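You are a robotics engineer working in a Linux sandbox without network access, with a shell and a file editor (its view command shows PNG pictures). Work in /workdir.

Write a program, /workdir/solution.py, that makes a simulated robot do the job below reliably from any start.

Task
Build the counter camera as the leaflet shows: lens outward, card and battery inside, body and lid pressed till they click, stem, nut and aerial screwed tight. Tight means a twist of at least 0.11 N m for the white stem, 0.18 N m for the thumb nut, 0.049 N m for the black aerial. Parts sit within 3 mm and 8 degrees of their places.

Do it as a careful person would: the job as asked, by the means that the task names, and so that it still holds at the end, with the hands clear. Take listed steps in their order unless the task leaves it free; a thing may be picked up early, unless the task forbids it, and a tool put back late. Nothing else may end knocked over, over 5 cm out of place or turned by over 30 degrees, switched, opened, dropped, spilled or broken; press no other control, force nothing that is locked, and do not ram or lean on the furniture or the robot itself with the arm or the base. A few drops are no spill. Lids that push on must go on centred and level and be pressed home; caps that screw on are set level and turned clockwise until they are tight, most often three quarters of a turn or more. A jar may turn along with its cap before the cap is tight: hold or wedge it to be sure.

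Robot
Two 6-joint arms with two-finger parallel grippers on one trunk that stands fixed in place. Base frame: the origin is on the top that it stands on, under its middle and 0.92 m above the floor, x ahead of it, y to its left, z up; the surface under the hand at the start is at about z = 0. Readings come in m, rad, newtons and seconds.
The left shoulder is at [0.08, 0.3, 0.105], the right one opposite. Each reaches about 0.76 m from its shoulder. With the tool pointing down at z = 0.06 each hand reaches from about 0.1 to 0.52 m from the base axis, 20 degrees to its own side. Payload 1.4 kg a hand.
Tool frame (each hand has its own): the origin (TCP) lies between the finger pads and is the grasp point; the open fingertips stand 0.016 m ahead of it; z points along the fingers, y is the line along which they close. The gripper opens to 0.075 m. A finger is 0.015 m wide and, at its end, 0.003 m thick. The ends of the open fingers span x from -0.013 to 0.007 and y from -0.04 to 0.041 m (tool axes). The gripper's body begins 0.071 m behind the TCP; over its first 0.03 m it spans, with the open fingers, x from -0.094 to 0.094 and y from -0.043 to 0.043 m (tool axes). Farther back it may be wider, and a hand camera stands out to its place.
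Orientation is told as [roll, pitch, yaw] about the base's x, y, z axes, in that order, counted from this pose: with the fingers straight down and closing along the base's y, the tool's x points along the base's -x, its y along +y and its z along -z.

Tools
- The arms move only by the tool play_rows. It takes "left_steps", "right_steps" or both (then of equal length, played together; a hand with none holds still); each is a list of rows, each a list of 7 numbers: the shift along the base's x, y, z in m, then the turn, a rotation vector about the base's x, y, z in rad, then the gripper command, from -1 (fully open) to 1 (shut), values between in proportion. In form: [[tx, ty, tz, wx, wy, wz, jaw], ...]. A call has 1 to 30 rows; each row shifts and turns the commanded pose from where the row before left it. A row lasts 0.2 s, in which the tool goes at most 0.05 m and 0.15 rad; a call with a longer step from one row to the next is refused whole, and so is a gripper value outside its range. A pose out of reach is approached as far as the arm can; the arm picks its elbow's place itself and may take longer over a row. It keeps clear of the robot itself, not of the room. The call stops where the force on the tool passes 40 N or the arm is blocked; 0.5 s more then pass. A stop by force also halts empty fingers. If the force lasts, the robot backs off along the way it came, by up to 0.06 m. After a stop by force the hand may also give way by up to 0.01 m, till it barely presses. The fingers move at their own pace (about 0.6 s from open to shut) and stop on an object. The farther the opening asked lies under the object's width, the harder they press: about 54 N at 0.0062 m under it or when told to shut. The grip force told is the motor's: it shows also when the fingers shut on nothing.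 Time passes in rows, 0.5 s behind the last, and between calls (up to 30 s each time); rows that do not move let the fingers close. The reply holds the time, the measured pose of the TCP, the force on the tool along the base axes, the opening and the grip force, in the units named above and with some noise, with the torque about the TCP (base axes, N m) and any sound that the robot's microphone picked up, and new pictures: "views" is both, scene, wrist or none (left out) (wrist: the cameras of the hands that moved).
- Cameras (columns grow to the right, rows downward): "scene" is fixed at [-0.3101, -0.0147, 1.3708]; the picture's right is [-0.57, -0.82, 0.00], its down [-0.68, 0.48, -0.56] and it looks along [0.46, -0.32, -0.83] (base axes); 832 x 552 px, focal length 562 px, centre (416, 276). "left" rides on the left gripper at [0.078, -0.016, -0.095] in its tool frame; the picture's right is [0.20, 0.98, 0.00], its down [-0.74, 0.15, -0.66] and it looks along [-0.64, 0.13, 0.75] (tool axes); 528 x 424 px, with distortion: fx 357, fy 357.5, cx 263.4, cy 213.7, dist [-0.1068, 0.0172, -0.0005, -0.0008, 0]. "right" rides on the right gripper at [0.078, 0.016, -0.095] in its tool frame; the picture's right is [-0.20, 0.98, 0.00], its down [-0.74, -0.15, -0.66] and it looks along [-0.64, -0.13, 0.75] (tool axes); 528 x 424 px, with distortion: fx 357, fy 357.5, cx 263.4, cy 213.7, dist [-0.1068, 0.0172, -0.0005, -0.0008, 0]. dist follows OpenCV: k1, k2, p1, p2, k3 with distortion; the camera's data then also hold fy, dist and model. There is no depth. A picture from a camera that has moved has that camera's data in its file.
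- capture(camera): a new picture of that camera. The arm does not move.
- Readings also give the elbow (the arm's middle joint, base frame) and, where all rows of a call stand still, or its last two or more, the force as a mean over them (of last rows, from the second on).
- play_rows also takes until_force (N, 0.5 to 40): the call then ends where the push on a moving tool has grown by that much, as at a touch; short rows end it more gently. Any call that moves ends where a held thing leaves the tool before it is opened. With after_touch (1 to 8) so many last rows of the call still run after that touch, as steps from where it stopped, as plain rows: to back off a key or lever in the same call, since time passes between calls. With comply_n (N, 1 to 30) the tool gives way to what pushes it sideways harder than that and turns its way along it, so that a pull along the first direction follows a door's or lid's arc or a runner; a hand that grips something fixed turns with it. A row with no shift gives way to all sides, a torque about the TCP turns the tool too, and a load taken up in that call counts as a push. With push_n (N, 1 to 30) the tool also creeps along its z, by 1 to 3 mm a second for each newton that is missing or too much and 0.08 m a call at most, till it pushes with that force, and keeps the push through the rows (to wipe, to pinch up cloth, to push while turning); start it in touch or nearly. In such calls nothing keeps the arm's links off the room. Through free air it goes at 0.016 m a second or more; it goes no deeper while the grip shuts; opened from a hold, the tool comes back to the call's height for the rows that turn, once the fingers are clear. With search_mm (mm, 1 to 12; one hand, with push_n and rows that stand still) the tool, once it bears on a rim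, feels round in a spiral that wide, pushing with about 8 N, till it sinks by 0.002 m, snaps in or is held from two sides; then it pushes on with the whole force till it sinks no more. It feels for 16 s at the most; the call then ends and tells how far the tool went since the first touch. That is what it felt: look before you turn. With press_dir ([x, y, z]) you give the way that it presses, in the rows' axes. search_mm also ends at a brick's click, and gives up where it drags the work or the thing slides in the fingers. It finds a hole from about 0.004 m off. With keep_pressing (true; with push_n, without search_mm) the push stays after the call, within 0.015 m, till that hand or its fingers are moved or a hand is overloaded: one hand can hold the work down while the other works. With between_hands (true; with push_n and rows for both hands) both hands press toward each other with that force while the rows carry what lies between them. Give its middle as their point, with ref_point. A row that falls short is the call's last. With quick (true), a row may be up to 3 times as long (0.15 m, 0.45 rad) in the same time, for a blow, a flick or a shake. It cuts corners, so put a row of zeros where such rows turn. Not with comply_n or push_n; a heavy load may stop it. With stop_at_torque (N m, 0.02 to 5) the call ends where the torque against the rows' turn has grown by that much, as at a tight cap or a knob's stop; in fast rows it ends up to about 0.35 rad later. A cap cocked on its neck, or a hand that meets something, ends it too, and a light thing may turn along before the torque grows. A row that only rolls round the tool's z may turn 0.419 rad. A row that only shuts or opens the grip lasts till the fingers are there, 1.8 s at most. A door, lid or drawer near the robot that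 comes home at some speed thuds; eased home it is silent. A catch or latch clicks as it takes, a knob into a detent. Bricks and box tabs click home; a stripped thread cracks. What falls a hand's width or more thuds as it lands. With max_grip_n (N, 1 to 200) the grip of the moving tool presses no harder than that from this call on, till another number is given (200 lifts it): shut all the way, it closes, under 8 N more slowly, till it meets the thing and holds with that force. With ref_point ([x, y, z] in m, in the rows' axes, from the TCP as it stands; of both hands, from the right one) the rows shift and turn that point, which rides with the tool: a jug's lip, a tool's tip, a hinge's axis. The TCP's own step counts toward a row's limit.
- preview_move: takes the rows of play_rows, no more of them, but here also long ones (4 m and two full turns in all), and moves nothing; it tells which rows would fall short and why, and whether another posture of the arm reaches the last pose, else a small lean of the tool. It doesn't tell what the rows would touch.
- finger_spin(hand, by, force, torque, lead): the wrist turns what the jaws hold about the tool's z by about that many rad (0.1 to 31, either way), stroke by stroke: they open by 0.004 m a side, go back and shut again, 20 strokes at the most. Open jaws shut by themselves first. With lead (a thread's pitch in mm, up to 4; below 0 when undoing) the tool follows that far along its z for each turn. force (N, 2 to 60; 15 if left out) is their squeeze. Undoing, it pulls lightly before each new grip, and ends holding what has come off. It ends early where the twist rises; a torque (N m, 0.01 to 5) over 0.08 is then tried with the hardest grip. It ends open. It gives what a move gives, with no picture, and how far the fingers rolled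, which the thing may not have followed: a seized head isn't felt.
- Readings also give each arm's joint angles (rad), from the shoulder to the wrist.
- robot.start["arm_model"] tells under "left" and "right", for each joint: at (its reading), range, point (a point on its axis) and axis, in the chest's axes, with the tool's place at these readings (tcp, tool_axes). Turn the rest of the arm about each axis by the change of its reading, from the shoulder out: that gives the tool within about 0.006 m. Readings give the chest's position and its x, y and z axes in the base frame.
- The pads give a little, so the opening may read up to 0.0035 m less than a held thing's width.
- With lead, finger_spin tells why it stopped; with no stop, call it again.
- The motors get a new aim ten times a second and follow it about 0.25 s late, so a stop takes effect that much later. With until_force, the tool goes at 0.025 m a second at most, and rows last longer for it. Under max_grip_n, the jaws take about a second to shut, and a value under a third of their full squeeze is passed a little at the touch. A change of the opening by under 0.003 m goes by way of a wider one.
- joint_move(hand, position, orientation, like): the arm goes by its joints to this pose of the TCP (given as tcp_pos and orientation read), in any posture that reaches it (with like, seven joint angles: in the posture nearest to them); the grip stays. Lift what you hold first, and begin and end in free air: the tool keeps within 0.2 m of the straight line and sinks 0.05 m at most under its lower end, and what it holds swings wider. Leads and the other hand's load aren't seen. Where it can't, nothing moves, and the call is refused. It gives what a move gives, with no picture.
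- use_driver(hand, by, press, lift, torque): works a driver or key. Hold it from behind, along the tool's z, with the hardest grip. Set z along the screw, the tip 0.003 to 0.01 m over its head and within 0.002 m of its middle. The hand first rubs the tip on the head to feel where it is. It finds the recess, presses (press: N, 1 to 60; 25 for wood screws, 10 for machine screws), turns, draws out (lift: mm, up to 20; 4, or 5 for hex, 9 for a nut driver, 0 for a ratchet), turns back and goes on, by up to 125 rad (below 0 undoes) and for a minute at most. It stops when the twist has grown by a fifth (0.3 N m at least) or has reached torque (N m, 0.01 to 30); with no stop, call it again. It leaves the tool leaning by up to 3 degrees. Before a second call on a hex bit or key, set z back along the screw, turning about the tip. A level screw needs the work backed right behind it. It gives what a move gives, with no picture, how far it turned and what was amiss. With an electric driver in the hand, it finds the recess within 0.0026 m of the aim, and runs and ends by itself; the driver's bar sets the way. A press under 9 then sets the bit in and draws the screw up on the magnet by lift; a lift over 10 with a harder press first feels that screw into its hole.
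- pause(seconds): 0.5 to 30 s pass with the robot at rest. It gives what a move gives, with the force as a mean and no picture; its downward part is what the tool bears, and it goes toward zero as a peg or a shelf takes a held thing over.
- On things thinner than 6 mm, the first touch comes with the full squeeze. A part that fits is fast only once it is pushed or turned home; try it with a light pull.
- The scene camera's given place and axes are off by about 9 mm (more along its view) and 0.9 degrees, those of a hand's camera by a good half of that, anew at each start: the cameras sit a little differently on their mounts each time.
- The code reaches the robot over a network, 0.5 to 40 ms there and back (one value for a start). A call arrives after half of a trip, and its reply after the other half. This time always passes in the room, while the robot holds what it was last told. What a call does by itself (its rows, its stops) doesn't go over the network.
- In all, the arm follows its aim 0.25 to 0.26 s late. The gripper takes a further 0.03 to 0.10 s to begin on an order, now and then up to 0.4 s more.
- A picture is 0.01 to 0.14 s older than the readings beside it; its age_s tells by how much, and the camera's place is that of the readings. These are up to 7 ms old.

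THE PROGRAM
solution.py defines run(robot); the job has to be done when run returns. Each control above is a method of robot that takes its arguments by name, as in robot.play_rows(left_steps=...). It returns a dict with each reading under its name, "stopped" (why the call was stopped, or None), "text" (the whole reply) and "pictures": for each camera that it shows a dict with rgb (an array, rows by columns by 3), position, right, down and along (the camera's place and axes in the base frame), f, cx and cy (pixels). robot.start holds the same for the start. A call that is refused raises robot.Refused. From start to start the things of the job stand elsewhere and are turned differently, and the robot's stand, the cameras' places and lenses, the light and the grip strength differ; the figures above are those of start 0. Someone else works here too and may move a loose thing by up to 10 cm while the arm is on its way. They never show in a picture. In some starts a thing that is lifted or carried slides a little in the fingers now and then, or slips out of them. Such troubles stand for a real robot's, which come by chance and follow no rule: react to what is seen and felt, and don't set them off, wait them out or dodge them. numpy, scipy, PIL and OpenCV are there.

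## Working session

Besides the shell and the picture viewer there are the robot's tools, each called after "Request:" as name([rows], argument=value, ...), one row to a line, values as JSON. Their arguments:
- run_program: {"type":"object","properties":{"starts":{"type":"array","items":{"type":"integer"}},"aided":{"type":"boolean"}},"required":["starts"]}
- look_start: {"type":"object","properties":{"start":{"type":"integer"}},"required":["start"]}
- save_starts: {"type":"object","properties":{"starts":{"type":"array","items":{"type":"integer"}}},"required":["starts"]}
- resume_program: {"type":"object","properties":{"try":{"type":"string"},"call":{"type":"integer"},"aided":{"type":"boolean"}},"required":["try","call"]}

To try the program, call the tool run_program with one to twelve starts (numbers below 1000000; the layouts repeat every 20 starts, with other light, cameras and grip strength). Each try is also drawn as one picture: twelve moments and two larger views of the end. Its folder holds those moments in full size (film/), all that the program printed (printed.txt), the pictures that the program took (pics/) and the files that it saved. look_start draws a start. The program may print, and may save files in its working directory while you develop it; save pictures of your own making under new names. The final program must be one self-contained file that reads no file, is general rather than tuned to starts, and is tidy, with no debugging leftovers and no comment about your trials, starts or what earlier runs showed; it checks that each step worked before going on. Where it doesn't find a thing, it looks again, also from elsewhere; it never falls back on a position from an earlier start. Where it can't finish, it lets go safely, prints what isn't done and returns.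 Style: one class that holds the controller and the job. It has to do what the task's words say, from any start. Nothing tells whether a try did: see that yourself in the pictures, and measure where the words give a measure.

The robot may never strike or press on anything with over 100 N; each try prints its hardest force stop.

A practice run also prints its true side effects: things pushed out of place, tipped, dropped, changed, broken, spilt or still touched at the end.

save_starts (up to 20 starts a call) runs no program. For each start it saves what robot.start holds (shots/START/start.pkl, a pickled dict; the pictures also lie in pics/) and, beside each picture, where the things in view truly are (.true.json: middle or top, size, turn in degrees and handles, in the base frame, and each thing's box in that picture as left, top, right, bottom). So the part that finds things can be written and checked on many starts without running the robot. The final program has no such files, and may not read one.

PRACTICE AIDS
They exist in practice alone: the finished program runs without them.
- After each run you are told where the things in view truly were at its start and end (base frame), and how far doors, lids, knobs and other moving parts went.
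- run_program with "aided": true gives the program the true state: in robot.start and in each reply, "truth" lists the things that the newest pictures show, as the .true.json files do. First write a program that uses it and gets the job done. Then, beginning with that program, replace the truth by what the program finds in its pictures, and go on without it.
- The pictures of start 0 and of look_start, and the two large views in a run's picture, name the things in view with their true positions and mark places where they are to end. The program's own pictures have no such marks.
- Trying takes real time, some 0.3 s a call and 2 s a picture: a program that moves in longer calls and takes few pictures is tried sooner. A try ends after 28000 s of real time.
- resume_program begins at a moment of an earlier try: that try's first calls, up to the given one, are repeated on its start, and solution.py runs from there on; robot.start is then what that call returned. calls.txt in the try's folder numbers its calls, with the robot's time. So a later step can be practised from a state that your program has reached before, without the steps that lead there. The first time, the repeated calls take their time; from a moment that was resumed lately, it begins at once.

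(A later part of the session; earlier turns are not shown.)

```bash
cd /workdir && ls && wc -l src/*.py sol.py && cat mk.sh && cat soldev.py
```

```text
__pycache__
ba.py
ba2.py
col.py
common.py
det.py
det2.py
dev.py
devx.py
exp.py
fake.py
fing.pkl
fing.py
fit_0.pkl
fit_12.pkl
fit_16.pkl
fit_23.pkl
fit_8.pkl
fit_9.pkl
kc.py
kin.py
kj.py
leaf.py
lg.sh
mk.sh
mkv.py
mock.py
models.py
mont.py
p1.py
p2.py
patch1.py
patch2.py
pics
rect.py
rep.sh
replay.py
rp.py
runs
shots
show.py
sol.py
sol_old4.py
sol_old5.py
soldev.py
solution.py
src
src_old1
src_old2
src_old3
src_old4
src_old5
start0
state.pkl
sv.py
t1.py
t2.py
t3.py
t4.py
t5.py
t6.py
tab.py
tk.py
v
vis.py
zoom.py
   479 src/a_geometry.py
   419 src/b_belief.py
   201 src/b_find.py
   350 src/c_motion.py
   124 src/d_plan.py
   438 src/e_job.py
  2011 sol.py
  4022 total
cat /workdir/src/[a-z]_*.py > /workdir/sol.py
import sys; sys.path.insert(0,'/workdir')
from devx import *
@guard
def run(robot):
    Dev(robot).build()
```

```bash
cd /workdir && cat src/e_job.py
```

```text
    # ------------------------------------------------------------ handling

    def headroom(self, name, tool):
        """How far open fingers at a tool pose have to rise to be well clear of a part."""
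        top = place(self.where(name), SHAPES[name].corners)[:, 2].max()
        return np.clip(top - place(tool, PAD[None])[0, 2] + 1.4 * HOVER, HOVER, 80 * MM)

    def arrive(self, hand, tools, jaw=None):
        """Travels to the first of the tool poses, and keeps the other arm clear of them all."""
        postures = self.joints_for(hand, tools)[0]
        self.claim(hand, postures)
        require(self.travel(hand, postures[0], jaw), f'the {hand} arm found no free way')

    def confirm(self, name, hand):
        """Looks at a part that a hand is about to touch; if it is not there, it has to be found anew."""
        if not self.look(hand, searching=True).get(name):
            self.distrust(name, f'the {name} was not where it had been seen')

    def grasp(self, hand, name, grip, width):
        """Comes down on a part and shuts the fingers on it, with the tool at a pose in the part's frame."""
        arm = self.arms[hand]
        planned = self.where(name)
        rise = self.headroom(name, planned @ grip)
        self.arrive(hand, lifted(np.array([rise, 0])) @ planned @ grip, min(width + 2 * GAPE + 6 * MM, OPEN))
        self.loosen(self.root(name), (1, 1, 0, 0, 0, 0))
        self.confirm(name, hand)
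        if norm(gap(planned @ grip, self.where(name) @ grip) * (1, 1, 1, .05, .05, .05)) > 12 * MM:
            raise RuntimeError(f'the {name} has moved')
        self.line(hand, lifted(rise) @ self.where(name) @ grip)
        require(self.line(hand, self.where(name) @ grip, until_force=15), f'the fingers met something at the {name}')
        self.confirm(name, hand)
        self.settle(hand, self.where(name) @ grip, tolerance=1.2 * MM)
        self.set_jaw(hand, 0, max_grip_n=GRIPS[name].squeeze)
        if not -4.5 * MM < arm.width - width < 2.5 * MM:
            self.set_jaw(hand, width + 2 * GAPE)
            self.distrust(name, f'the fingers missed the {name}')

    def pick(self, hand, name, choice):
        """Takes a part and lifts it; the pads centre it and set it square."""
        grip, pad = grips(name).tools[choice], pose(PAD)
        self.grasp(hand, name, grip, grips(name).widths[choice])
        slip = gap(pad, self.relation(name, hand)[0] @ grip @ pad) * (1, 0, 1, 0, 1, 0)
        self.believe(name, hand, pad @ pose(slip[:3], slip[3:]) @ inv(grip @ pad), IN_HAND, grip @ pad)
        self.arms[hand].holds = name
        self.ascend(hand, HOVER + SAG)

    def let_go(self, hand, parent):
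        """Opens the fingers a little; the part stays with the parent."""
        arm = self.arms[hand]
        name, arm.holds = arm.holds, None
        self.hand_over(name, parent)
        self.set_jaw(hand, arm.width + GAPE + 2 * MM)

    def withdraw(self, hand, name):
        self.ascend(hand, self.headroom(name, self.where(hand)))

    def ground(self, name, deviation):
        """Believes a part to stand on the counter, straight under where it was."""
        frame = self.where(name)
        self.believe(name, None, pose(frame[:3, 3] * (1, 1, 0), heading(frame) * Z), deviation)

    def mislay(self, name):
        """Notes that a part has fallen and has to be searched for."""
        self.ground(name, ON_COUNTER)
        self.trust[name] = 0

    def lose(self, hand):
        name, self.arms[hand].holds = self.arms[hand].holds, None
        self.mislay(name)
        raise RuntimeError(f'the {name} slipped out of the fingers')

    def put_down(self, hand, spot):
        """Sets the held part down on the counter."""
        name = self.arms[hand].holds
        self.arrive(hand, lifted(np.array([HOVER + SAG, 0])) @ spot @ inv(self.value[name]))
        self.look(hand)
        self.line(hand, lifted(-1.5 * MM) @ spot @ inv(self.value[name]), until_force=10)
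        self.let_go(hand, None)
        self.ground(name, (3, 3, .3, 2, 2, 50))
        self.withdraw(hand, name)

    def fetch(self, name):
        """Gets a part into a hand in a way that suits its seat; returns that hand."""
        for _ in range(3):
            if self.parent[name] in SIDE:
                break
            self.find(name, 'foot')
            plan = self.transfer_plan(name)
            self.pick(plan.hand, name, plan.choice)
            if plan.relay is not None:
                self.put_down(plan.hand, plan.relay)
        require(self.parent[name] in SIDE, f'no grip on the {name} suits its seat')
        return self.parent[name]

    # ------------------------------------------------------------ fitting

    def held_over(self, hand, rises):
        """Tool poses that hold the hand's part at these heights over its seat."""
        name = self.arms[hand].holds
        return self.seat(name) @ lifted(rises) @ inv(self.value[name])

    def rise(self, name):
        return gap(self.seat(name), self.where(name))[2]

    def approach(self, hand):
        """Carries the held part over its seat, turned the easiest way; returns the hands whose cameras watch."""
        arm = self.arms[hand]
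        name, seat = arm.holds, SEATS[arm.holds]
        rises = np.array([seat.hover * MM + .7 * SAG, seat.drop * MM + clearing(name), seat.entry * MM, seat.drop * MM])
        turns = np.arange(0, 360, seat.period) * DEG
        tools = self.seat(name) @ lifted(rises)[:, None] @ yawed(turns) @ inv(self.value[name])
        ease = self.ease(hand, tools, arm.width + GAPE, self.surroundings(hand))
        twist = np.abs(self.joints_for(hand, tools[0])[0][:, 5])
        self.turn_frame(name, -turns[(ease - .1 * twist).argmax()])
        self.arrive(hand, self.held_over(hand, rises))
        self.loosen(name, IN_HAND, inv(self.value[name]) @ pose(PAD))
        seen = self.look(hand)
        if not self.view(OTHER[hand], name, hand):
            return [hand]
        if not seen.get(seat.on):
            self.cross_check(OTHER[hand], name)
        return [hand, OTHER[hand]]

    def cross_check(self, hand, name):
        """Looks at a part over its seat, and goes on to where it shows from another side."""
        self.look(hand)
        self.view(hand, name, hand)

    def watch(self, name, cameras):
        """Looks at a part and at what it goes on, which has to be where it is believed to be."""
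        seen = self.look(*cameras)
        carriers = self.mounted if SEATS[name].on in ('foot', 'stem') else self.riders('arm')
        verdicts = [seen[other] for other in carriers if other in seen and other != name]
        if verdicts and not any(verdicts):
            self.distrust('foot', f'the {SEATS[name].on} was not where it had been seen')
        return seen.get(name)

    def line_up(self, hand, cameras, aside):
        """Brings the held part to rest just over the mouth of its seat, by what the cameras see."""
        name = self.arms[hand].holds
        entry = SEATS[name].entry * MM
        for clear in (7 * MM, 3 * MM, 3 * MM):
            require(self.watch(name, cameras), f'the {name} was not seen in the fingers')
            miss = gap(aside @ self.seat(name) @ lifted(entry), self.where(name))
            require(norm(miss[:2]) < 2 * HOVER, f'the {name} is not over its seat')
            if norm(miss[:2]) < .8 * MM and miss[2] < 5 * MM and norm(miss[3:]) < .025:
                break
            clear = min(clear, max(miss[2], 3 * MM))
            target = aside @ self.held_over(hand, entry + clear)
            if norm(miss[:3] - clear * Z) > 3 * MM:
                self.line(hand, target, 4 * MM)
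            self.settle(hand, target, self.value[name][:3, 3], clear / 5, 3)

    def feel_in(self, hand, aside):
        """Lowers the held part onto the mouth of its seat and bears on it a little; tells whether it sank in."""
        arm = self.arms[hand]
        name, seat = arm.holds, SEATS[arm.holds]
        inside = (seat.entry - min(3, (seat.entry - seat.drop) / 2)) * MM
        self.line(hand, aside @ self.held_over(hand, (seat.entry - 4) * MM), 2 * MM)
        for force in (3, 5) if name == 'aerial' else (5, 8):
            if self.rise(name) > inside:
                self.bear(hand, arm.q, force, self.value[name][:3, 3])
        return self.rise(name) < inside

    def lower(self, hand, cameras):
        """Lets the held part down into its seat; if it lands on the rim, it is tried a little to each side."""
        arm = self.arms[hand]
        name, seat = arm.holds, SEATS[arm.holds]
        for attempt in range(7):
            aside = pose(1.2 * MM * (attempt > 1) * yawed(2.5 * attempt)[:3, 0])
            self.line_up(hand, cameras, aside)
            if self.feel_in(hand, aside):
                if self.rise(name) > (seat.drop + 1) * MM:
                    self.descend(hand, self.rise(name) - seat.drop * MM)
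                self.look(*cameras)
                if self.rise(name) < max(seat.drop + 3.5, .5 * seat.entry) * MM:
                    return
            arm.trim = np.zeros(6)
            self.line(hand, lifted((seat.entry + 5) * MM - self.rise(name)) @ self.where(hand))
            self.loosen(name, IN_HAND, inv(self.value[name]) @ pose(PAD))
            self.jostle()
            if attempt % 2 and len(cameras) > 1:
                self.cross_check(cameras[1], name)
        raise RuntimeError(f'the {name} did not go into its seat')

    def descend(self, hand, depth):
        """Takes a part that has entered its seat straight down from where it is, so as not to pry at the seat."""
        self.arms[hand].trim = np.zeros(6)
        self.line(hand, pose(-depth * self.seat(self.arms[hand].holds)[:3, 2]) @ self.where(hand), 3 * MM, until_force=12)

    def take_seated(self, name, rise, deviation):
        """Believes a part to be centred on its seat; only the stem's frame and the arm are free to turn there."""
        seat = SEATS[name]
        turn = heading(inv(self.seat(name)) @ self.where(name)) * (name in ('stem', 'arm'))
        relative = yawed(turn) @ pose(np.multiply(seat.at, MM)) @ lifted(rise)
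        self.believe(name, seat.on, relative, deviation, BOSS if name == 'arm' else np.eye(4))

    def install(self, name):
        """Fetches a part, puts it into its seat and lets go of it."""
        if name in self.mounted:
            return
        hand = self.fetch(name)
        self.find('foot')
        cameras = self.approach(hand)
        self.lower(hand, cameras)
        if name == 'body':
            require(self.press(hand, PAD, LATCHES['lid'].forces), 'the body did not click')
        self.let_go(hand, SEATS[name].on)
        self.take_seated(name, np.clip(self.rise(name), 0, SEATS[name].drop * MM),
                         (.3, .3, 1, 70, 20, 60) if name == 'arm' else (.3, .3, 2.5, 8, 8, 8))
        self.mounted.append(name)
        self.withdraw(hand, name)
        if all(self.look(*cameras).get(name) is False for _ in range(2)) and self.is_gone(name, cameras[-1]):
            self.mounted.remove(name)
            self.mislay(name)
            raise RuntimeError(f'the {name} did not stay on its seat')

    def is_gone(self, name, hand):
        """Whether a camera plainly sees something of another colour where a part should be."""
        pic, screens = self.snap(hand), self.screens(hand)
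        self.balance(hand, pic, screens)
        shown, match = self.colour_check(name, pic, self.relation(name, (hand, 'camera'))[0], screens)
        return shown > .4 and match < .12

    # ------------------------------------------------------------ latches

    def press(self, hand, point, forces):
        """Bears down harder and harder till a latch is heard to take, or the tool drifts; tells whether one has."""
        posture, start, latches = self.arms[hand].q, self.where(hand), self.latches
        for force in forces:
            drift = (self.where(hand) - start)[:2] @ np.r_[point, 1]
            if self.latches <= latches and norm(drift) < 6 * MM:
                self.bear(hand, posture, force, point)
        self.bear(hand, self.arms[hand].q, 0)
        return self.latches > latches

    def touch(self, name, spots):
        """Sets the tips of shut fingers on the easiest of some spots on top of a part; returns the hand."""
        self.find('foot')
        yaws, pitches = np.array(list(itertools.product(np.arange(24) * 15 * DEG, np.r_[PITCHES, LOW_PITCHES]))).T
        tools = (pose(np.multiply(spots, MM) + 3 * MM * Z)[:, None] @ pointing(yaws, pitches) @ pose(-TIP)).reshape(-1, 4, 4)
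        hand, choice = self.easiest(self.where(name) @ tools, MM, self.surroundings(), np.tile(pitches, len(spots)))
        self.arrive(hand, lifted(np.array([2.5 * HOVER, 0])) @ self.where(name) @ tools[choice], 0)
        self.confirm(name, hand)
        self.line(hand, self.where(name) @ tools[choice])
        self.look(hand)
        self.settle(hand, self.where(name) @ tools[choice], TIP, 1.5 * MM, 3)
        self.line(hand, lifted(-4 * MM) @ self.where(name) @ tools[choice])
        return hand

    def tap(self, name):
        """Presses a part into its latch with the fingertips, which cannot pry at it."""
        hand = self.touch(name, LATCHES[name].spots)
        self.press(hand, TIP, LATCHES[name].forces)
        self.ascend(hand, 2.5 * HOVER)

    def rearm(self, handle, height):
        """Lifts a part a little and sets it back, without which a latch that has let go does not take again."""
        self.find('foot')
        ways, things = grips(handle), self.surroundings(without=[handle])
        hand, choice = self.easiest(self.where(handle) @ ways.tools, ways.widths + 2 * GAPE, things, ways.costs)
        self.grasp(hand, handle, ways.tools[choice], ways.widths[choice])
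        self.set_jaw(hand, 0, max_grip_n=40)
        posture, start = self.arms[hand].q, self.where(hand)[2, 3]
        for force in range(4, 14):
            if self.unlatched() and self.where(hand)[2, 3] < start + height:
                self.bear(hand, posture, -force)
        self.bear(hand, posture, 0)
        if self.unlatched():
            self.press(hand, PAD, (3,) if handle == 'aerial' else (4, 7, 10))
        self.set_jaw(hand, ways.widths[choice] + 2 * GAPE)
        self.withdraw(hand, handle)

    def unlatched(self):
        return self.latches < sum(name in self.mounted for name in LATCHES)

    def latch(self):
        """Sees to it that the body and the lid, as far as they are on, have clicked and not come loose since."""
        remedies = [('body', 0), ('aerial', 8), ('body', 0), ('body', 5), ('lid', 0), ('lid', 5), ('lid', 0)]
        for name, lift in [('lid', 0)] * ('lid' not in self.done) + remedies:
            if self.unlatched() and name in self.mounted:
                self.attempt(*(self.rearm, name, lift * MM) if lift else (self.tap, name))
        require(not self.unlatched(), 'a latch did not take')

    # ------------------------------------------------------------ screwing

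    def ring(self, name, plan, rises):
        """The tool poses of a stroke around a part at these heights over its seat, and their postures."""
        tools = pose(self.seat(name)[:3, 3]) @ lifted(rises * np.ones(len(plan.tools))) @ plan.tools
        return tools, self.joints_for(plan.hand, tools)[0]

    def stroke(self, name, plan, squeeze):
        """Grips a part, turns it clockwise and goes back open; tells whether the twist stopped it at once."""
        hand, width = plan.hand, GRIPS[name].width * MM
        rise = np.clip(self.rise(name), 0, 8 * MM)
        tools, postures = self.ring(name, plan, rise - np.linspace(0, MM, len(plan.tools)))
        self.settle(hand, tools[0], tolerance=1.2 * MM, tries=3)
        self.set_jaw(hand, 0, max_grip_n=squeeze)
        require(abs(self.arms[hand].width - width) < 5 * MM, f'the fingers missed the {name}')
        self.play(hand, postures[1:], stop_at_torque=THREADS[name].twist)
        stiff = 'torque' in (self.reply['stopped'] or '')
        reached = norm(postures - self.arms[hand].q, axis=1).argmin()
        self.set_jaw(hand, width + 2 * GAPE)
        self.play(hand, self.ring(name, plan, rise)[1][reached::-1])
        self.loosen(name, (0, 0, .7, 0, 0, 0))
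        self.jostle()
        if name == 'nut':
            self.loosen('arm', (0, 0, 0, 20, 5, 100), BOSS)
        return stiff and reached < 4

    def screw(self, name):
        """Turns a part, stroke by stroke, till it is down and the twist tells twice running that it is tight."""
        self.find('foot')
        plan = self.stroke_plan(name)
        hand, door, over = plan.hand, plan.door, self.ring(name, plan, plan.over)[0]
        self.arrive(hand, np.concatenate([over[[door]], self.ring(name, plan, 0)[0]]),
                    GRIPS[name].width * MM + 2 * GAPE + 2 * MM)
        cameras = [hand] + [OTHER[hand]] * self.view(OTHER[hand], name, hand)
        self.watch(name, cameras)
        require(self.line(hand, self.ring(name, plan, self.rise(name))[0][door], until_force=15),
                f'the fingers met something at the {name}')
        self.play(hand, self.ring(name, plan, self.rise(name))[1][door::-1])
        stops, stalled, lowest, tight = 0, 0, np.inf, False
        for _ in range(45):
            stiff = self.stroke(name, plan, THREADS[name].squeeze * np.clip(stalled / (2.5 * np.pi), 1, 2))
            self.watch(name, cameras)
            stops, stalled = (stops + 1) * stiff, stalled + len(plan.tools) * 15 * DEG
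            if self.rise(name) < lowest - .3 * MM:
                lowest, stalled = self.rise(name), 0
            tight = stops > 1 and self.rise(name) < min(stops - .5, 3.5) * MM
            if tight:
                break
        self.play(hand, self.ring(name, plan, 0)[1][:door + 1])
        self.ascend(hand, plan.over)
        require(tight, f'the {name} did not come tight')
        for part in ['arm'] * (name == 'nut') + [name]:
            self.take_seated(part, 0, (.3, .3, .5, 8, 8, 30 if part == 'arm' else 8))

    def swivel(self):
        """By how much the work on the arm has turned it backwards, and the stem with it, since the nut was tightened."""
        self.bearings.append(heading(self.where('arm')))
        return wrapped(self.bearings[-1] - np.array(self.bearings)).max()

    def swing_back(self):
        """Drags the lid clockwise round the stem with the fingertips, till the stem is as tight as it was."""
        hand = self.touch('lid', [(10, 0, 23)])
        axis, start, swivel = self.where('stem'), self.where(hand), self.swivel()

        def turned():
            x, y, _ = place(inv(axis) @ np.array([start, self.where(hand)]), TIP[None])[:, 0].T
            return -wrapped(np.diff(np.arctan2(y, x))[0])

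        for turn in np.arange(0, swivel + 12 * DEG, 2 * DEG):
            if turned() < swivel - DEG:
                target = axis @ yawed(-turn) @ inv(axis) @ start
                self.bear(hand, self.joints_for(hand, target, self.arms[hand].q)[0], 9, TIP)
        self.value['arm'] = yawed(-turned()) @ self.value['arm']
        self.loosen('arm', (0, 0, 0, 0, 0, 60), BOSS)
        self.bear(hand, self.arms[hand].q, 0)
        self.ascend(hand, 2.5 * HOVER)

    def secure(self):
        """Looks the finished camera over: its latches have to hold and its stem still has to be tight."""
        self.latch()
        self.trust['foot'] = 1
        self.find('foot')
        if self.swivel() > 4 * DEG:
            self.swing_back()
            raise RuntimeError('the stem had come loose')

    # ------------------------------------------------------------ the job

    def back_off(self):
        """Lifts any hand that is down among the things, opening it first unless it carries a part."""
        for hand, arm in self.arms.items():
            if min(self.room(hand, arm.q))[0] < 12 * MM:
                arm.trim = np.zeros(6)
                if not arm.holds and arm.jaw < arm.width - MM:
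                    self.set_jaw(hand, arm.width + 2 * GAPE)
                self.ascend(hand, 2 * HOVER)
            arm.claim = np.zeros((0, 6))
        self.jostle()

    def attempt(self, step, *arguments):
        """Does a step, or gets back into free air if it breaks off; tells whether it worked."""
        try:
            step(*arguments)
            return True
        except (RuntimeError, self.robot.Refused) as setback:
            print('Setback:', setback)
        with contextlib.suppress(RuntimeError, self.robot.Refused):
            self.back_off()
        return False

    def persist(self, step, *arguments):
        """Does a step, and begins it anew each time that it breaks off."""
        require(any(self.attempt(step, *arguments) for _ in range(7)), 'too many setbacks')

    def assemble(self, name):
        """Does the leaflet's step for one part."""
        if name == 'arm':
            self.choose_bearing()
        self.persist(self.install, name)
        if name in THREADS:
            self.persist(self.screw, name)
        self.persist(self.latch)
        self.done.append(name)
        if 'nut' in self.done:
            self.swivel()

    def stand_back(self):
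        """Sets down whatever is still in a hand and takes both arms out of the way."""
        for hand, arm in self.arms.items():
            with contextlib.suppress(RuntimeError, self.robot.Refused):
                if arm.holds:
                    name, things = arm.holds, self.surroundings(hand)
                    spots = self.free_spots(name, things)
                    self.put_down(hand, spots[self.ease(hand, spots[None] @ inv(self.value[name]), arm.width, things).argmax()])
            with contextlib.suppress(RuntimeError, self.robot.Refused):
                self.park(hand)

    def build(self):
        """Does the whole job, or as much of it as can be done, and says what is left."""
        try:
            self.wake()
            self.survey()
            for name in SEATS:
                self.assemble(name)
            self.persist(self.secure)
            print('The camera is built.')
        except (RuntimeError, self.robot.Refused) as reason:
            print(f'Giving up: {reason}. Not done:', ', '.join(name for name in SEATS if name not in self.done))
        self.stand_back()


def run(robot):
    CameraBuilder(robot).build()
```

```bash
cd /workdir && cat src/a_geometry.py
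```

```text
"""Builds the counter camera of the leaflet with two soft arms and their wrist cameras.

One Kalman filter holds what is believed about the arms (base, joint and camera errors) and about
every part. Each picture corrects it by fitting the edges of the parts' shapes and of the fingers.
Lengths are in metres; shapes and the tables that describe them are written in millimetres.
"""
import contextlib
import functools
import itertools
import re
from types import SimpleNamespace as Record

import cv2
import numpy as np
from numpy.linalg import inv, norm, solve
from scipy.sparse.csgraph import shortest_path
from scipy.spatial import ConvexHull
from scipy.spatial.distance import cdist
from scipy.spatial.transform import Rotation

MM = 1e-3
DEG = np.pi / 180
X, Y, Z = np.eye(3)
SIDE = {'left': 1, 'right': -1}
OTHER = {'left': 'right', 'right': 'left'}
JOINTS = [0, 1, 3, 4, 5, 6]
FINGERS_DOWN = np.diag([-1., 1., -1., 1.])
OPEN = 75 * MM
REST = np.array([-.25, -.25, 1.6, 1.2, np.pi / 2, 0])


# ---------------------------------------------------------------- poses

def unit(v):
    return v / np.maximum(norm(v, axis=-1, keepdims=True), 1e-12)


def pose(shift=(0, 0, 0), turn=(0, 0, 0)):
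    """The 4 x 4 poses of shifts and rotation vectors."""
    shift, turn = np.broadcast_arrays(np.asarray(shift, float), np.asarray(turn, float))
    result = np.zeros(shift.shape[:-1] + (4, 4))
    matrices = Rotation.from_rotvec(turn.reshape(-1, 3).copy()).as_matrix()
    result[..., :3, :3] = matrices.reshape(shift.shape + (3,))
    result[..., :3, 3] = shift
    result[..., 3, 3] = 1
    return result


def yawed(angle):
    return pose(turn=np.multiply.outer(angle, Z))


def lifted(height):
    return pose(np.multiply.outer(height, Z))


def from_axes(axes, origin):
    return pose(origin, Rotation.from_matrix(np.transpose(axes)).as_rotvec())


def rotvec(matrices):
    flat = matrices[..., :3, :3].reshape(-1, 3, 3)
    return Rotation.from_matrix(flat).as_rotvec().reshape(matrices.shape[:-2] + (3,))


def gap(start, end):
    """Shift and turn from one pose to another, in the axes of the first."""
    step = inv(start) @ end
    return np.concatenate([step[..., :3, 3], rotvec(step)], -1)


def nudged(frame, step):
    """A pose moved by a shift and a turn in its own axes."""
    return frame @ pose(step[:3], step[3:])


def place(frame, points):
    """Points given in a frame, told in its parent's axes."""
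    return points @ np.swapaxes(frame[..., :3, :3], -1, -2) + frame[..., None, :3, 3]


def skew(v):
    return np.cross(np.eye(3), v)


def adjoint(frame):
    turn = frame[:3, :3]
    return np.block([[turn, skew(frame[:3, 3]) @ turn], [np.zeros((3, 3)), turn]])


def heading(frame):
    return np.arctan2(frame[..., 1, 0], frame[..., 0, 0])


def levelled(frame):
    return pose(frame[:3, 3], heading(frame) * Z)


def wrapped(angle, period=2 * np.pi):
    return (angle + period / 2) % period - period / 2


def spaced(start, end, count):
    return start + np.multiply.outer((np.arange(count) + .5) / count, np.subtract(end, start))


# ---------------------------------------------------------------- shapes
# An edge point is a row: centre of its rounding, tangent, the normals of its two faces, radius of
# the rounding, and for the outline of a rod the side on which it lies.

def edge(start, end, first, second, soft, step=3 * MM):
    count = int(np.clip(round(norm(end - start) / step), 2, 15 + 120 * norm(end - start)))
    inward = soft * (first + second) / (1 + first @ second)
    rest = np.r_[unit(end - start), first, second, soft, 0]
    return [np.r_[point - inward, rest] for point in spaced(start, end, count)]


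def solid(corners, edges, frame=np.eye(4)):
    """A convex piece; without corners it is a hollow, of which only the rim counts."""
    edges = np.reshape(edges, (-1, 14))
    edges[:, :3] = place(frame, edges[:, :3])
    for column in (3, 6, 9):
        edges[:, column:column + 3] = edges[:, column:column + 3] @ frame[:3, :3].T
    planes = np.tile([0, 0, 0, 1. if corners is None else -1.], (18, 1))
    if corners is not None:
        corners = place(frame, np.asarray(corners))
        faces = np.unique(ConvexHull(corners).equations.round(5), axis=0)
        planes[:len(faces)] = faces
    return Record(corners=corners, edges=edges, planes=planes)


def box(x, y, z, soft=0., frame=np.eye(4), hollow=False):
    """A box between the given bounds; a single number stands for plus and minus that."""
    low, high = np.array([(-v, v) if np.isscalar(v) else v for v in (x, y, z)]).T * MM
    middle, half, soft, edges = (low + high) / 2, (high - low) / 2, soft * MM, []
    for along, u, v in itertools.product(range(3), (-1, 1), (-1, 1)):
        first, second = np.eye(3)[(along + 1) % 3] * u, np.eye(3)[(along + 2) % 3] * v
        centre = middle + (first + second) * half
        reach = np.eye(3)[along] * max(half[along] - soft - .5 * MM, .1 * MM)
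        if hollow:
            if first[2] + second[2] <= 0:
                continue
            first, second = (n if n[2] else -n for n in (first, second))
        edges += edge(centre - reach, centre + reach, first, second, soft)
    return solid(None if hollow else list(itertools.product(*zip(low, high))), edges, frame)


def rod(radius, z, soft=0., top=None, rims=(0, 1), frame=np.eye(4), hollow=False):
    """A cylinder or cone along the z axis of a frame."""
    radii, z, soft = np.array([radius, top or radius]) * MM, np.array(z) * MM, soft * MM
    edges = []
    for end in (1,) if hollow else rims:
        up = 2 * end - 1
        for angle in spaced(0, 2 * np.pi, int(np.clip(radius * 2.2, 12, 70))):
            out = np.array([np.cos(angle), np.sin(angle), 0])
            centre = out * (radii[end] - soft) + Z * (z[end] - up * soft)
            edges.append(np.r_[centre, np.cross(Z, out), up * Z, -out if hollow else out, soft, 0])
    if hollow:
        return solid(None, edges, frame)
    count = int(np.clip((z[1] - z[0]) / (2.5 * MM), 3, 20))
    for height, r in spaced(np.array([z[0] + soft, radii[0]]), [z[1] - soft, radii[1]], count):
        edges += [np.r_[Z * height, Z, np.zeros(6), r, side] for side in (-1, 1)]
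    ring = [(np.cos(angle), np.sin(angle)) for angle in spaced(0, 2 * np.pi, 16)]
    corners = [(r * c, r * s, height) for r, height in zip(radii, z) for c, s in ring]
    return solid(corners, edges, frame)


def shape(*solids):
    edges = np.vstack([piece.edges for piece in solids])
    corners = np.vstack([piece.corners for piece in solids if piece.corners is not None])
    planes, size = np.array([piece.planes for piece in solids]), np.ptp(corners, axis=0)
    cloud = corners.min(0) + np.random.default_rng(0).random((int(size.max() * 2e4), 3)) * size
    depth = -(np.c_[cloud, np.ones(len(cloud))] @ np.swapaxes(planes, 1, 2)).max(2)
    inside = np.abs(depth[0]) < 3 * MM if size.max() > .3 else depth.max(0) > 0
    return Record(solids=solids, edges=edges, corners=corners, planes=planes,
                  skin=np.vstack([corners, edges[edges[:, 13] == 0, :3][::2]]),
                  inner=cloud[inside][:50 + int(size.max() / (2 * MM))],
                  owner=np.repeat(range(len(solids)), [len(piece.edges) for piece in solids]),
                  middle=corners.min(0) + size / 2, radius=norm(size) / 2, girth=np.median(size))


# Sections of a finger: z, x of its sloping side, y of its inner and outer face.
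FINGER = np.array([[16, -3.6, 0, 2.6], [8, -12.2, 0, 4.3], [-11.5, -29, .6, 7.6],
                   [-26, -42.5, 1.7, 13.3], [-45, -56.5, 2.6, 21.5], [-71, -62, 3, 29]]) * MM
FINGER_FRONT = 7 * MM


@functools.lru_cache(maxsize=64)
def fingers(width):
    """Both fingers in the tool frame, with points all over them for clearance checks."""
    solids, skin = [], []
    for side in (-1, 1):
        rings = np.array([[(x, side * (width / 2 + y), z) for x, y in
                           ((back, inner), (FINGER_FRONT, inner), (FINGER_FRONT, outer), (back, outer))]
                          for z, back, inner, outer in FINGER])
        for level, (upper, lower) in enumerate(zip(rings, rings[1:])):
            middle, edges = (upper + lower) / 2, []
            for k in range(3 if level < 4 else 0):
                normals = unit(np.cross(lower[k] - upper[k], middle[[k - 1, k + 1]] - middle[k]))
                normals *= np.sign(normals @ (middle[k] - middle.mean(0)))[:, None]
                edges += edge(upper[k], lower[k], *normals, .8 * MM)
            solids.append(solid(np.vstack([upper, lower]), edges))
            for ring in np.linspace(upper, lower, 3, endpoint=False):
                count = 3 + level // 2 * 2
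                skin += [np.linspace(ring[0], ring[1], count), np.linspace(ring[3], ring[2], count)]
    result = shape(*solids)
    result.skin = np.vstack(skin)
    return result


# Balls (x, y, z, radius) that cover the left gripper's body and camera, in its tool frame.
GRIPPER = np.array([(x, y, -84, 15) for x in (-80, -60, -40, -20, 0, 18) for y in (-30, -10, 10, 30)]
                   + [(-44, 0, z, 33) for z in (-110, -135, -160, -185)]
                   + [(-80, 0, -106, 20), (82, -17, -101, 21), (52, -12, -108, 11), (25, -8, -114, 11),
                      (12, -18, -62, 14)]) * MM

LENS = pose((0, -33 * MM, 35.6 * MM), 90 * DEG * X)
BOSS = pose((0, 44.3 * MM, 0))
SHEET = pose(-96.5 * MM * Y, 63 * DEG * X) @ pose(148.5 * MM * Y)
SHAPES = {
    'foot': shape(rod(62, (0, 13), 2), rod(13.5, (13, 22)), rod(3.4, (22, 34), 1, rims=(1,))),
    'stem': shape(rod(11, (0, 75), .4), rod(2.9, (75, 100.7), .5)),
    'arm': shape(rod(13, (0, 14), frame=BOSS), rod(3, (0, 14), frame=BOSS, hollow=True),
                 box(12, (-2.3, 36), (0, 5.6)), box(24.4, (-57, -2.3), (0, 13.6))),
    'nut': shape(rod(14.7, (3.3, 15)), rod(3, (0, 15), hollow=True), solid(rod(7, (0, 3.3)).corners, [])),
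    'body': shape(box(28, (-33, 38.3), (9.3, 61), .5), box(24.4, (-29.3, 12.8), (61, 67)),
                  box(20, (-20.3, 25.7), (0, 9.3)), box(17.8, (-26, -6.4), (20, 66.3), hollow=True),
                  rod(2.9, (61, 72.5), 1, frame=pose((0, 29.5 * MM, 0))),
                  rod(19.6, (0, 3.3), frame=LENS), rod(9.4, (3.3, 7.4), frame=LENS)),
    'card': shape(box(12, 1, (0, 32))),
    'battery': shape(box(17, 9, (0, 57), 2.1)),
    'lid': shape(box(28, 25, (0, 23), 1.5)),
    'aerial': shape(rod(6.7, (0, 42), rims=(0,)), rod(6.7, (42, 52), top=5.5, rims=()),
                    rod(5.5, (52, 87.3), 1, top=4.2, rims=(1,))),
    'board': shape(box(59.7, 119.7, (0, 8), 1.8),
                   *(box((-55.5, 2), (y - 2.5, y + 2.5), (8, 12.6)) for y in (22.5, -54.7, -80))),
    'block': shape(box(26, 50, (0, 20), .7), box(18.6, (13.3, 34.2), (5, 20), hollow=True)),
    'leaflet': shape(box(210, 148.5, (-2, 0), frame=SHEET),
                     solid([(x, y, z) for x in (-.21, .21) for y, z in ((-.094, 0), (.0965, 0), (.03, .24))], [])),
}

# The colour of each thing against the counter's, as logarithms of lightness, warmth and greenness, and their spread.
BLUE, GREY = ((.1, -.5, .08), (.7, .17, .15)), ((.3, .12, 0), (.33, .12, .08))
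COLOURS = {
    'leaflet': ((.85, .2, 0), (.45, .2, .1)),
    'board': BLUE,
    'block': BLUE,
    'foot': ((-.42, .16, 0), (.33, .13, .08)),
    'body': ((.7, .2, 0), (.55, .15, .08)),
    'stem': ((.9, .2, 0), (.45, .15, .08)),
    'arm': GREY,
    'lid': GREY,
    'battery': ((0, 1.55, .18), (1.2, .6, .25)),
    'aerial': ((-.75, .08, 0), (.5, .22, .1)),
    'nut': ((-.8, .13, 0), (.45, .17, .1)),
    'card': ((-.2, .8, -.45), (1., .7, .28)),
}
TINTS = np.array([[1 / 3, 1, -.5], [1 / 3, 0, 1], [1 / 3, -1, -.5]], np.float32)

# Room that the arms keep out of: the robot's mast and arm sockets, the counter's back and the goods on the left.
KEEP_OUT = [shape(rod(54, (0, 100)), rod(40, (100, 500), top=105, frame=pose(10 * MM * X))),
            *(shape(rod(60, (0, 135), frame=pose((.06, side * .3, 0)))) for side in (1, -1)),
            shape(box((660, 800), 900, (0, 300))), shape(box((-100, 700), (560, 900), (0, 250)))]
# Room in which things may stand that have not been seen yet: the parts, and the leaflet behind them.
UNEXPLORED = [shape(box((100, 700), 600, (0, 115))),
              shape(solid([(x, y, z) for x, z in ((.46, 0), (.58, .27), (.7, .27), (.7, 0)) for y in (-.31, .31)], []))]
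# The low goods on the right, from their near edge on.
GOODS = shape(box((60, 700), (-600, 0), (0, 55)))


def distances(form, frame, points):
    """How far points are at least from a shape; negative inside it."""
    local = place(inv(frame), points.reshape(-1, 3))
    result = norm(local - form.middle, axis=1) - form.radius
    near = result < 70 * MM
    planes = form.planes.reshape(-1, 4)
    heights = local[near] @ planes[:, :3].T + planes[:, 3]
    result[near] = heights.reshape(-1, *form.planes.shape[:2]).max(2).min(1)
    return result.reshape(points.shape[:-1])


# ---------------------------------------------------------------- pictures

def picture(data):
    """A wrist picture with its lens data and colour gradients."""
    tone = cv2.GaussianBlur(16 * np.sqrt(data['rgb'].astype(np.float32) + 8), (0, 0), .7)
    slopes = [cv2.Sobel(tone, cv2.CV_32F, dx, 1 - dx, scale=1 / 8) for dx in (1, 0)]
    return Record(rgb=data['rgb'], slopes=slopes, ridges=None,
                  tints=np.log(cv2.blur(data['rgb'], (3, 3)) + np.float32(6)) @ TINTS,
                  focal=np.array([data['f'], data['fy']]), centre=np.array([data['cx'], data['cy']]),
                  dist=np.array(data['dist'], float), size=np.array(data['rgb'].shape[1::-1]))


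def project(pic, points):
    """Pixels of points given in the camera's frame."""
    flat = points[..., :2] / np.maximum(points[..., 2:], MM)
    k1, k2, p1, p2, _ = pic.dist
    square = np.minimum((flat ** 2).sum(-1, keepdims=True), 1.8)
    scale = 1 + square * (k1 + square * k2) + 2 * (flat * (p2, p1)).sum(-1, keepdims=True)
    return pic.centre + pic.focal * (flat * scale + square * (p2, p1))


def rays(pic, pixels):
    flat = (np.asarray(pixels, float).reshape(-1, 1, 2) - pic.centre) / pic.focal
    flat = cv2.undistortPoints(flat, np.eye(3), pic.dist)[:, 0]
    return unit(np.c_[flat, np.ones(len(flat))])


def in_view(pic, points, border=4):
    """Which points fall on the picture, above the strip that the gripper's rail covers."""
    pixels = project(pic, points)
    inside = (pixels > border) & (pixels < pic.size * (1, .87) - border)
    return inside.all(-1) & (points[..., 2] > 30 * MM)


def sample(image, pixels):
    grid = pixels.reshape(len(pixels), -1, 2).astype(np.float32)
    values = cv2.remap(image, grid, None, cv2.INTER_LINEAR, borderMode=cv2.BORDER_REPLICATE)
    return values.reshape(pixels.shape[:-1] + (-1,))


def likeness(name, tints):
    """How well tints, told against the counter's, match a thing's colour: 0 to 1."""
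    middle, spread = np.array(COLOURS[name], np.float32)
    return np.exp(-.7 * np.square(np.square((tints - middle) / spread).sum(-1)))


def silhouette(pic, form, frame):
    """The pixels that a shape covers, given its frame in camera axes, with a little to spare."""
    mask = np.zeros(pic.size[::-1], np.uint8)
    for piece in form.solids:
        if piece.corners is not None:
            cloud = place(frame, np.linspace(piece.corners[:, None], piece.corners, 5).reshape(-1, 3))
            cloud = cloud[norm(cloud[:, :2], axis=1) < 1.3 * cloud[:, 2]]
            if len(cloud) > 2:
                cv2.fillConvexPoly(mask, cv2.convexHull(project(pic, cloud).astype(np.int32)), 1)
    return cv2.dilate(mask, np.ones((7, 7))) > 0


def moved_planes(planes, frame, grow):
    result = planes @ inv(frame)
    result[..., 3] -= grow
    return result


def behind_solids(points, planes):
    """For each point and solid: does the solid lie between the origin and the point?"""
    rate = (points @ planes[..., :3].reshape(-1, 3).T).reshape(len(points), *planes.shape[:2])
    rate = np.where(np.abs(rate) < 1e-9, 1e-9, rate)
    cut = -planes[..., 3] / rate
    return np.where(rate < 0, cut, 0).max(-1).clip(0) < np.where(rate > 0, cut, 1).min(-1).clip(None, 1)


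def behind_balls(points, balls):
    way = unit(points)
    along = (way @ balls[:, :3].T).clip(0, norm(points, axis=1)[:, None])
    return (norm(along[..., None] * way[:, None] - balls[:, :3], axis=2) < balls[:, 3]).any(1)


def outline(pic, form, frame, screen=None):
    """The edge points of a shape that show, given its frame and what screens it in camera axes."""
    centre, tangent, first, second = np.split(form.edges[:, :12], 4, axis=1)
    radius, side = form.edges[:, 12:13], form.edges[:, 13]
    sight = inv(frame)[:3, 3] - centre
    facing = np.array([(normal * unit(sight)).sum(1) for normal in (first, second)])
    rim = (side != 0) | (facing.min(0) < .06)
    across = unit(np.cross(tangent, sight))
    toward = np.cross(across, tangent)
    across *= np.where(side != 0, side, np.sign((across * (first + second)).sum(1) + 1e-12))[:, None]
    lean = radius / np.maximum((toward * sight).sum(1, keepdims=True), radius + 1e-6)
    graze = across * np.sqrt(1 - lean ** 2) + toward * lean
    local = centre + radius * np.where(rim[:, None], graze, unit(first + second))
    points = place(frame, local)
    kept = np.flatnonzero(((side != 0) | (facing.max(0) > .06)) & in_view(pic, points))
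    own = behind_solids(points[kept], moved_planes(form.planes, frame, -.4 * MM))
    own[np.arange(len(kept)), form.owner[kept]] = False
    kept = kept[~own.any(1)]
    if screen is not None:
        hidden = behind_solids(points[kept], screen.planes).any(1) | behind_balls(points[kept], screen.balls)
        kept = kept[~hidden]
    local, points, pixels = local[kept], points[kept], project(pic, points[kept])
    flow = np.stack([project(pic, points + 1e-5 * axis) - pixels for axis in frame[:3, :3].T], -1) / 1e-5
    normal = unit((flow @ tangent[kept, :, None])[:, ::-1, 0] * (1, -1))
    normal *= np.sign((normal * (flow @ across[kept, :, None])[..., 0]).sum(1))[:, None]
    flow = np.concatenate([flow, np.cross(local[:, None], flow)], -1)
    return Record(index=kept, local=local, tangent=tangent[kept], pixels=pixels, normal=normal, rim=rim[kept], flow=flow,
                  rows=(normal[:, None] @ flow)[:, 0])


def edge_candidates(pic, seen, reach):
    """Offsets and weights of the picture's edges along the normal of each edge point."""
    offsets = np.arange(-reach - .5, reach + .6, .5)
    normal = seen.normal[:, None]
    along = normal[..., ::-1] * (1, -1)
    line = seen.pixels[:, None] + offsets[:, None] * normal
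    dx, dy = (sum(sample(slope, line + k * along) for k in (-1.5, 0, 1.5)) / 3 for slope in pic.slopes)
    strength, astray = (norm(dx * way[..., :1] + dy * way[..., 1:], axis=-1) for way in (normal, along))
    before, here, after = strength[:, :-2], strength[:, 1:-1], strength[:, 2:]
    peak = (here >= before) & (here > after) & (here > 2) & (here > 1.6 * astray[:, 1:-1])
    refined = offsets[1:-1] + .25 * (before - after) / np.minimum(before - 2 * here + after, -1e-6)
    return np.where(peak, refined, 0), peak * (np.minimum(here, 20) / 20) ** .8


def best_shift(pic, pixels, directions, weights, spread):
    """The shift in the picture, likely under a 2 x 2 covariance, at which an outline fits best."""
    pad = 64
    if pic.ridges is None:
        pic.ridges = []
        for angle in np.arange(8) * np.pi / 8:
            c, s, (dx, dy) = np.float32(np.cos(angle)), np.float32(np.sin(angle)), pic.slopes
            ridge = (norm(c * dx + s * dy, axis=2) - norm(c * dy - s * dx, axis=2) - .7).clip(0, 5) / 5
            pic.ridges.append(np.pad(cv2.GaussianBlur(cv2.dilate(ridge, np.ones((3, 3))), (0, 0), 1.2), pad))
    span = int(min(3.5 * np.sqrt(spread.diagonal().max()) + 2, pad))
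    bins = np.round(np.arctan2(directions[:, 0], -directions[:, 1]) * 8 / np.pi).astype(int) % 8
    score = np.zeros((2 * span + 1, 2 * span + 1), np.float32)
    for (u, v), k, weight in zip(pixels.clip(0, pic.size - 1).round().astype(int) + pad, bins, weights.tolist()):
        score += weight * pic.ridges[k][v - span:v + span + 1, u - span:u + span + 1]
    shifts = np.stack(np.meshgrid(*[np.arange(-span, span + 1)] * 2), -1)
    score = score / weights.sum() - .012 * ((shifts @ inv(spread + 4 * np.eye(2))) * shifts).sum(-1)
    best = np.unravel_index(score.argmax(), score.shape)
    return shifts[best], score[best]


def slide(pic, form, frame, spread, screen):
    """Moves and turns an uncertain shape to where its outline fits best as a whole."""
    seen = outline(pic, form, frame, screen)
    if len(seen.index) < 12:
        return None
    flow = seen.flow.mean(0)
    blur = flow @ spread @ flow.T
    gain = spread @ flow.T @ inv(blur + 2 * np.eye(2))
    sizes, axes = np.linalg.eigh(spread - gain @ flow @ spread)
    root = axes * np.sqrt(sizes.clip(0))
    _, warps, ways = np.linalg.svd(seen.rows @ root / np.sqrt(len(seen.rows)), full_matrices=False)
    if blur.trace() < 4 and warps[0] < 1.2:
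        return Record(frame=frame, spread=spread, score=0)
    counts = np.minimum(np.floor(warps / 1.2), (5, 3, 1, 0, 0, 0)).astype(int)
    grid = np.array(list(itertools.product(*(np.arange(-n, n + 1) * 2.6 / (n + .5) for n in counts))))
    root, few, found = root @ ways.T, slice(None, None, len(seen.rows) // 120 + 1), []
    for point in grid[norm(grid, axis=1) < 2.7]:
        trial = nudged(frame, root @ point)
        pixels, ahead = (project(pic, place(trial, seen.local[few] + k * MM * seen.tangent[few])) for k in (0, 1))
        shift, score = best_shift(pic, pixels, ahead - pixels, np.where(seen.rim[few], 1., .5), blur)
        found.append((score - .012 * point @ point, nudged(trial, gain @ shift)))
    score, frame = max(found, key=lambda pair: pair[0])
    root = root / (counts + 1)
    return Record(frame=frame, spread=root @ root.T, score=score)


def align(pic, form, expected, spread, screen, start=None):
    """Fits a shape's pose in the camera's frame to the picture's edges, given a prior on it."""
    start = start or slide(pic, form, expected, spread, screen)
    if start is None:
        return None
    frame, prior, blur = start.frame, inv(spread + 1e-10 * np.eye(6)), None
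    for _ in range(3):
        seen = outline(pic, form, frame, screen)
        if len(seen.index) < 12:
            return None
        if blur is None:
            blur = np.sqrt(((seen.rows @ start.spread) * seen.rows).sum(1)).clip(0, 5)[:, None]
        blur = np.full((len(seen.index), 1), blur.mean()) if len(blur) != len(seen.index) else blur
        offsets, weights = edge_candidates(pic, seen, np.ceil(2.5 + 2 * blur.max()))
        known, step = gap(expected, frame), np.zeros(6)
        for _ in range(5):
            width = .8 + blur
            miss = offsets - (seen.rows @ step)[:, None]
            share = weights * np.exp(-.5 * (miss / width) ** 2)
            share /= share.sum(1, keepdims=True) + .06
            trust = np.where(seen.rim, 1., .35) / (.8 * width[:, 0]) ** 2
            information = seen.rows.T @ (seen.rows * (trust * share.sum(1))[:, None])
            pull = seen.rows.T @ (trust * (share * offsets).sum(1))
            step = solve(information + prior, pull - prior @ known)
            blur = blur * .72
        frame = nudged(frame, step)
    hits = ((np.abs(miss) < 1.1) & (weights > 0)).any(1)
    count = np.where(seen.rim, 1., .3)
    return Record(frame=frame, information=information, pull=pull - information @ step, seen=seen, hits=hits,
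                  quality=hits @ count / count.sum(), count=count.sum())
```

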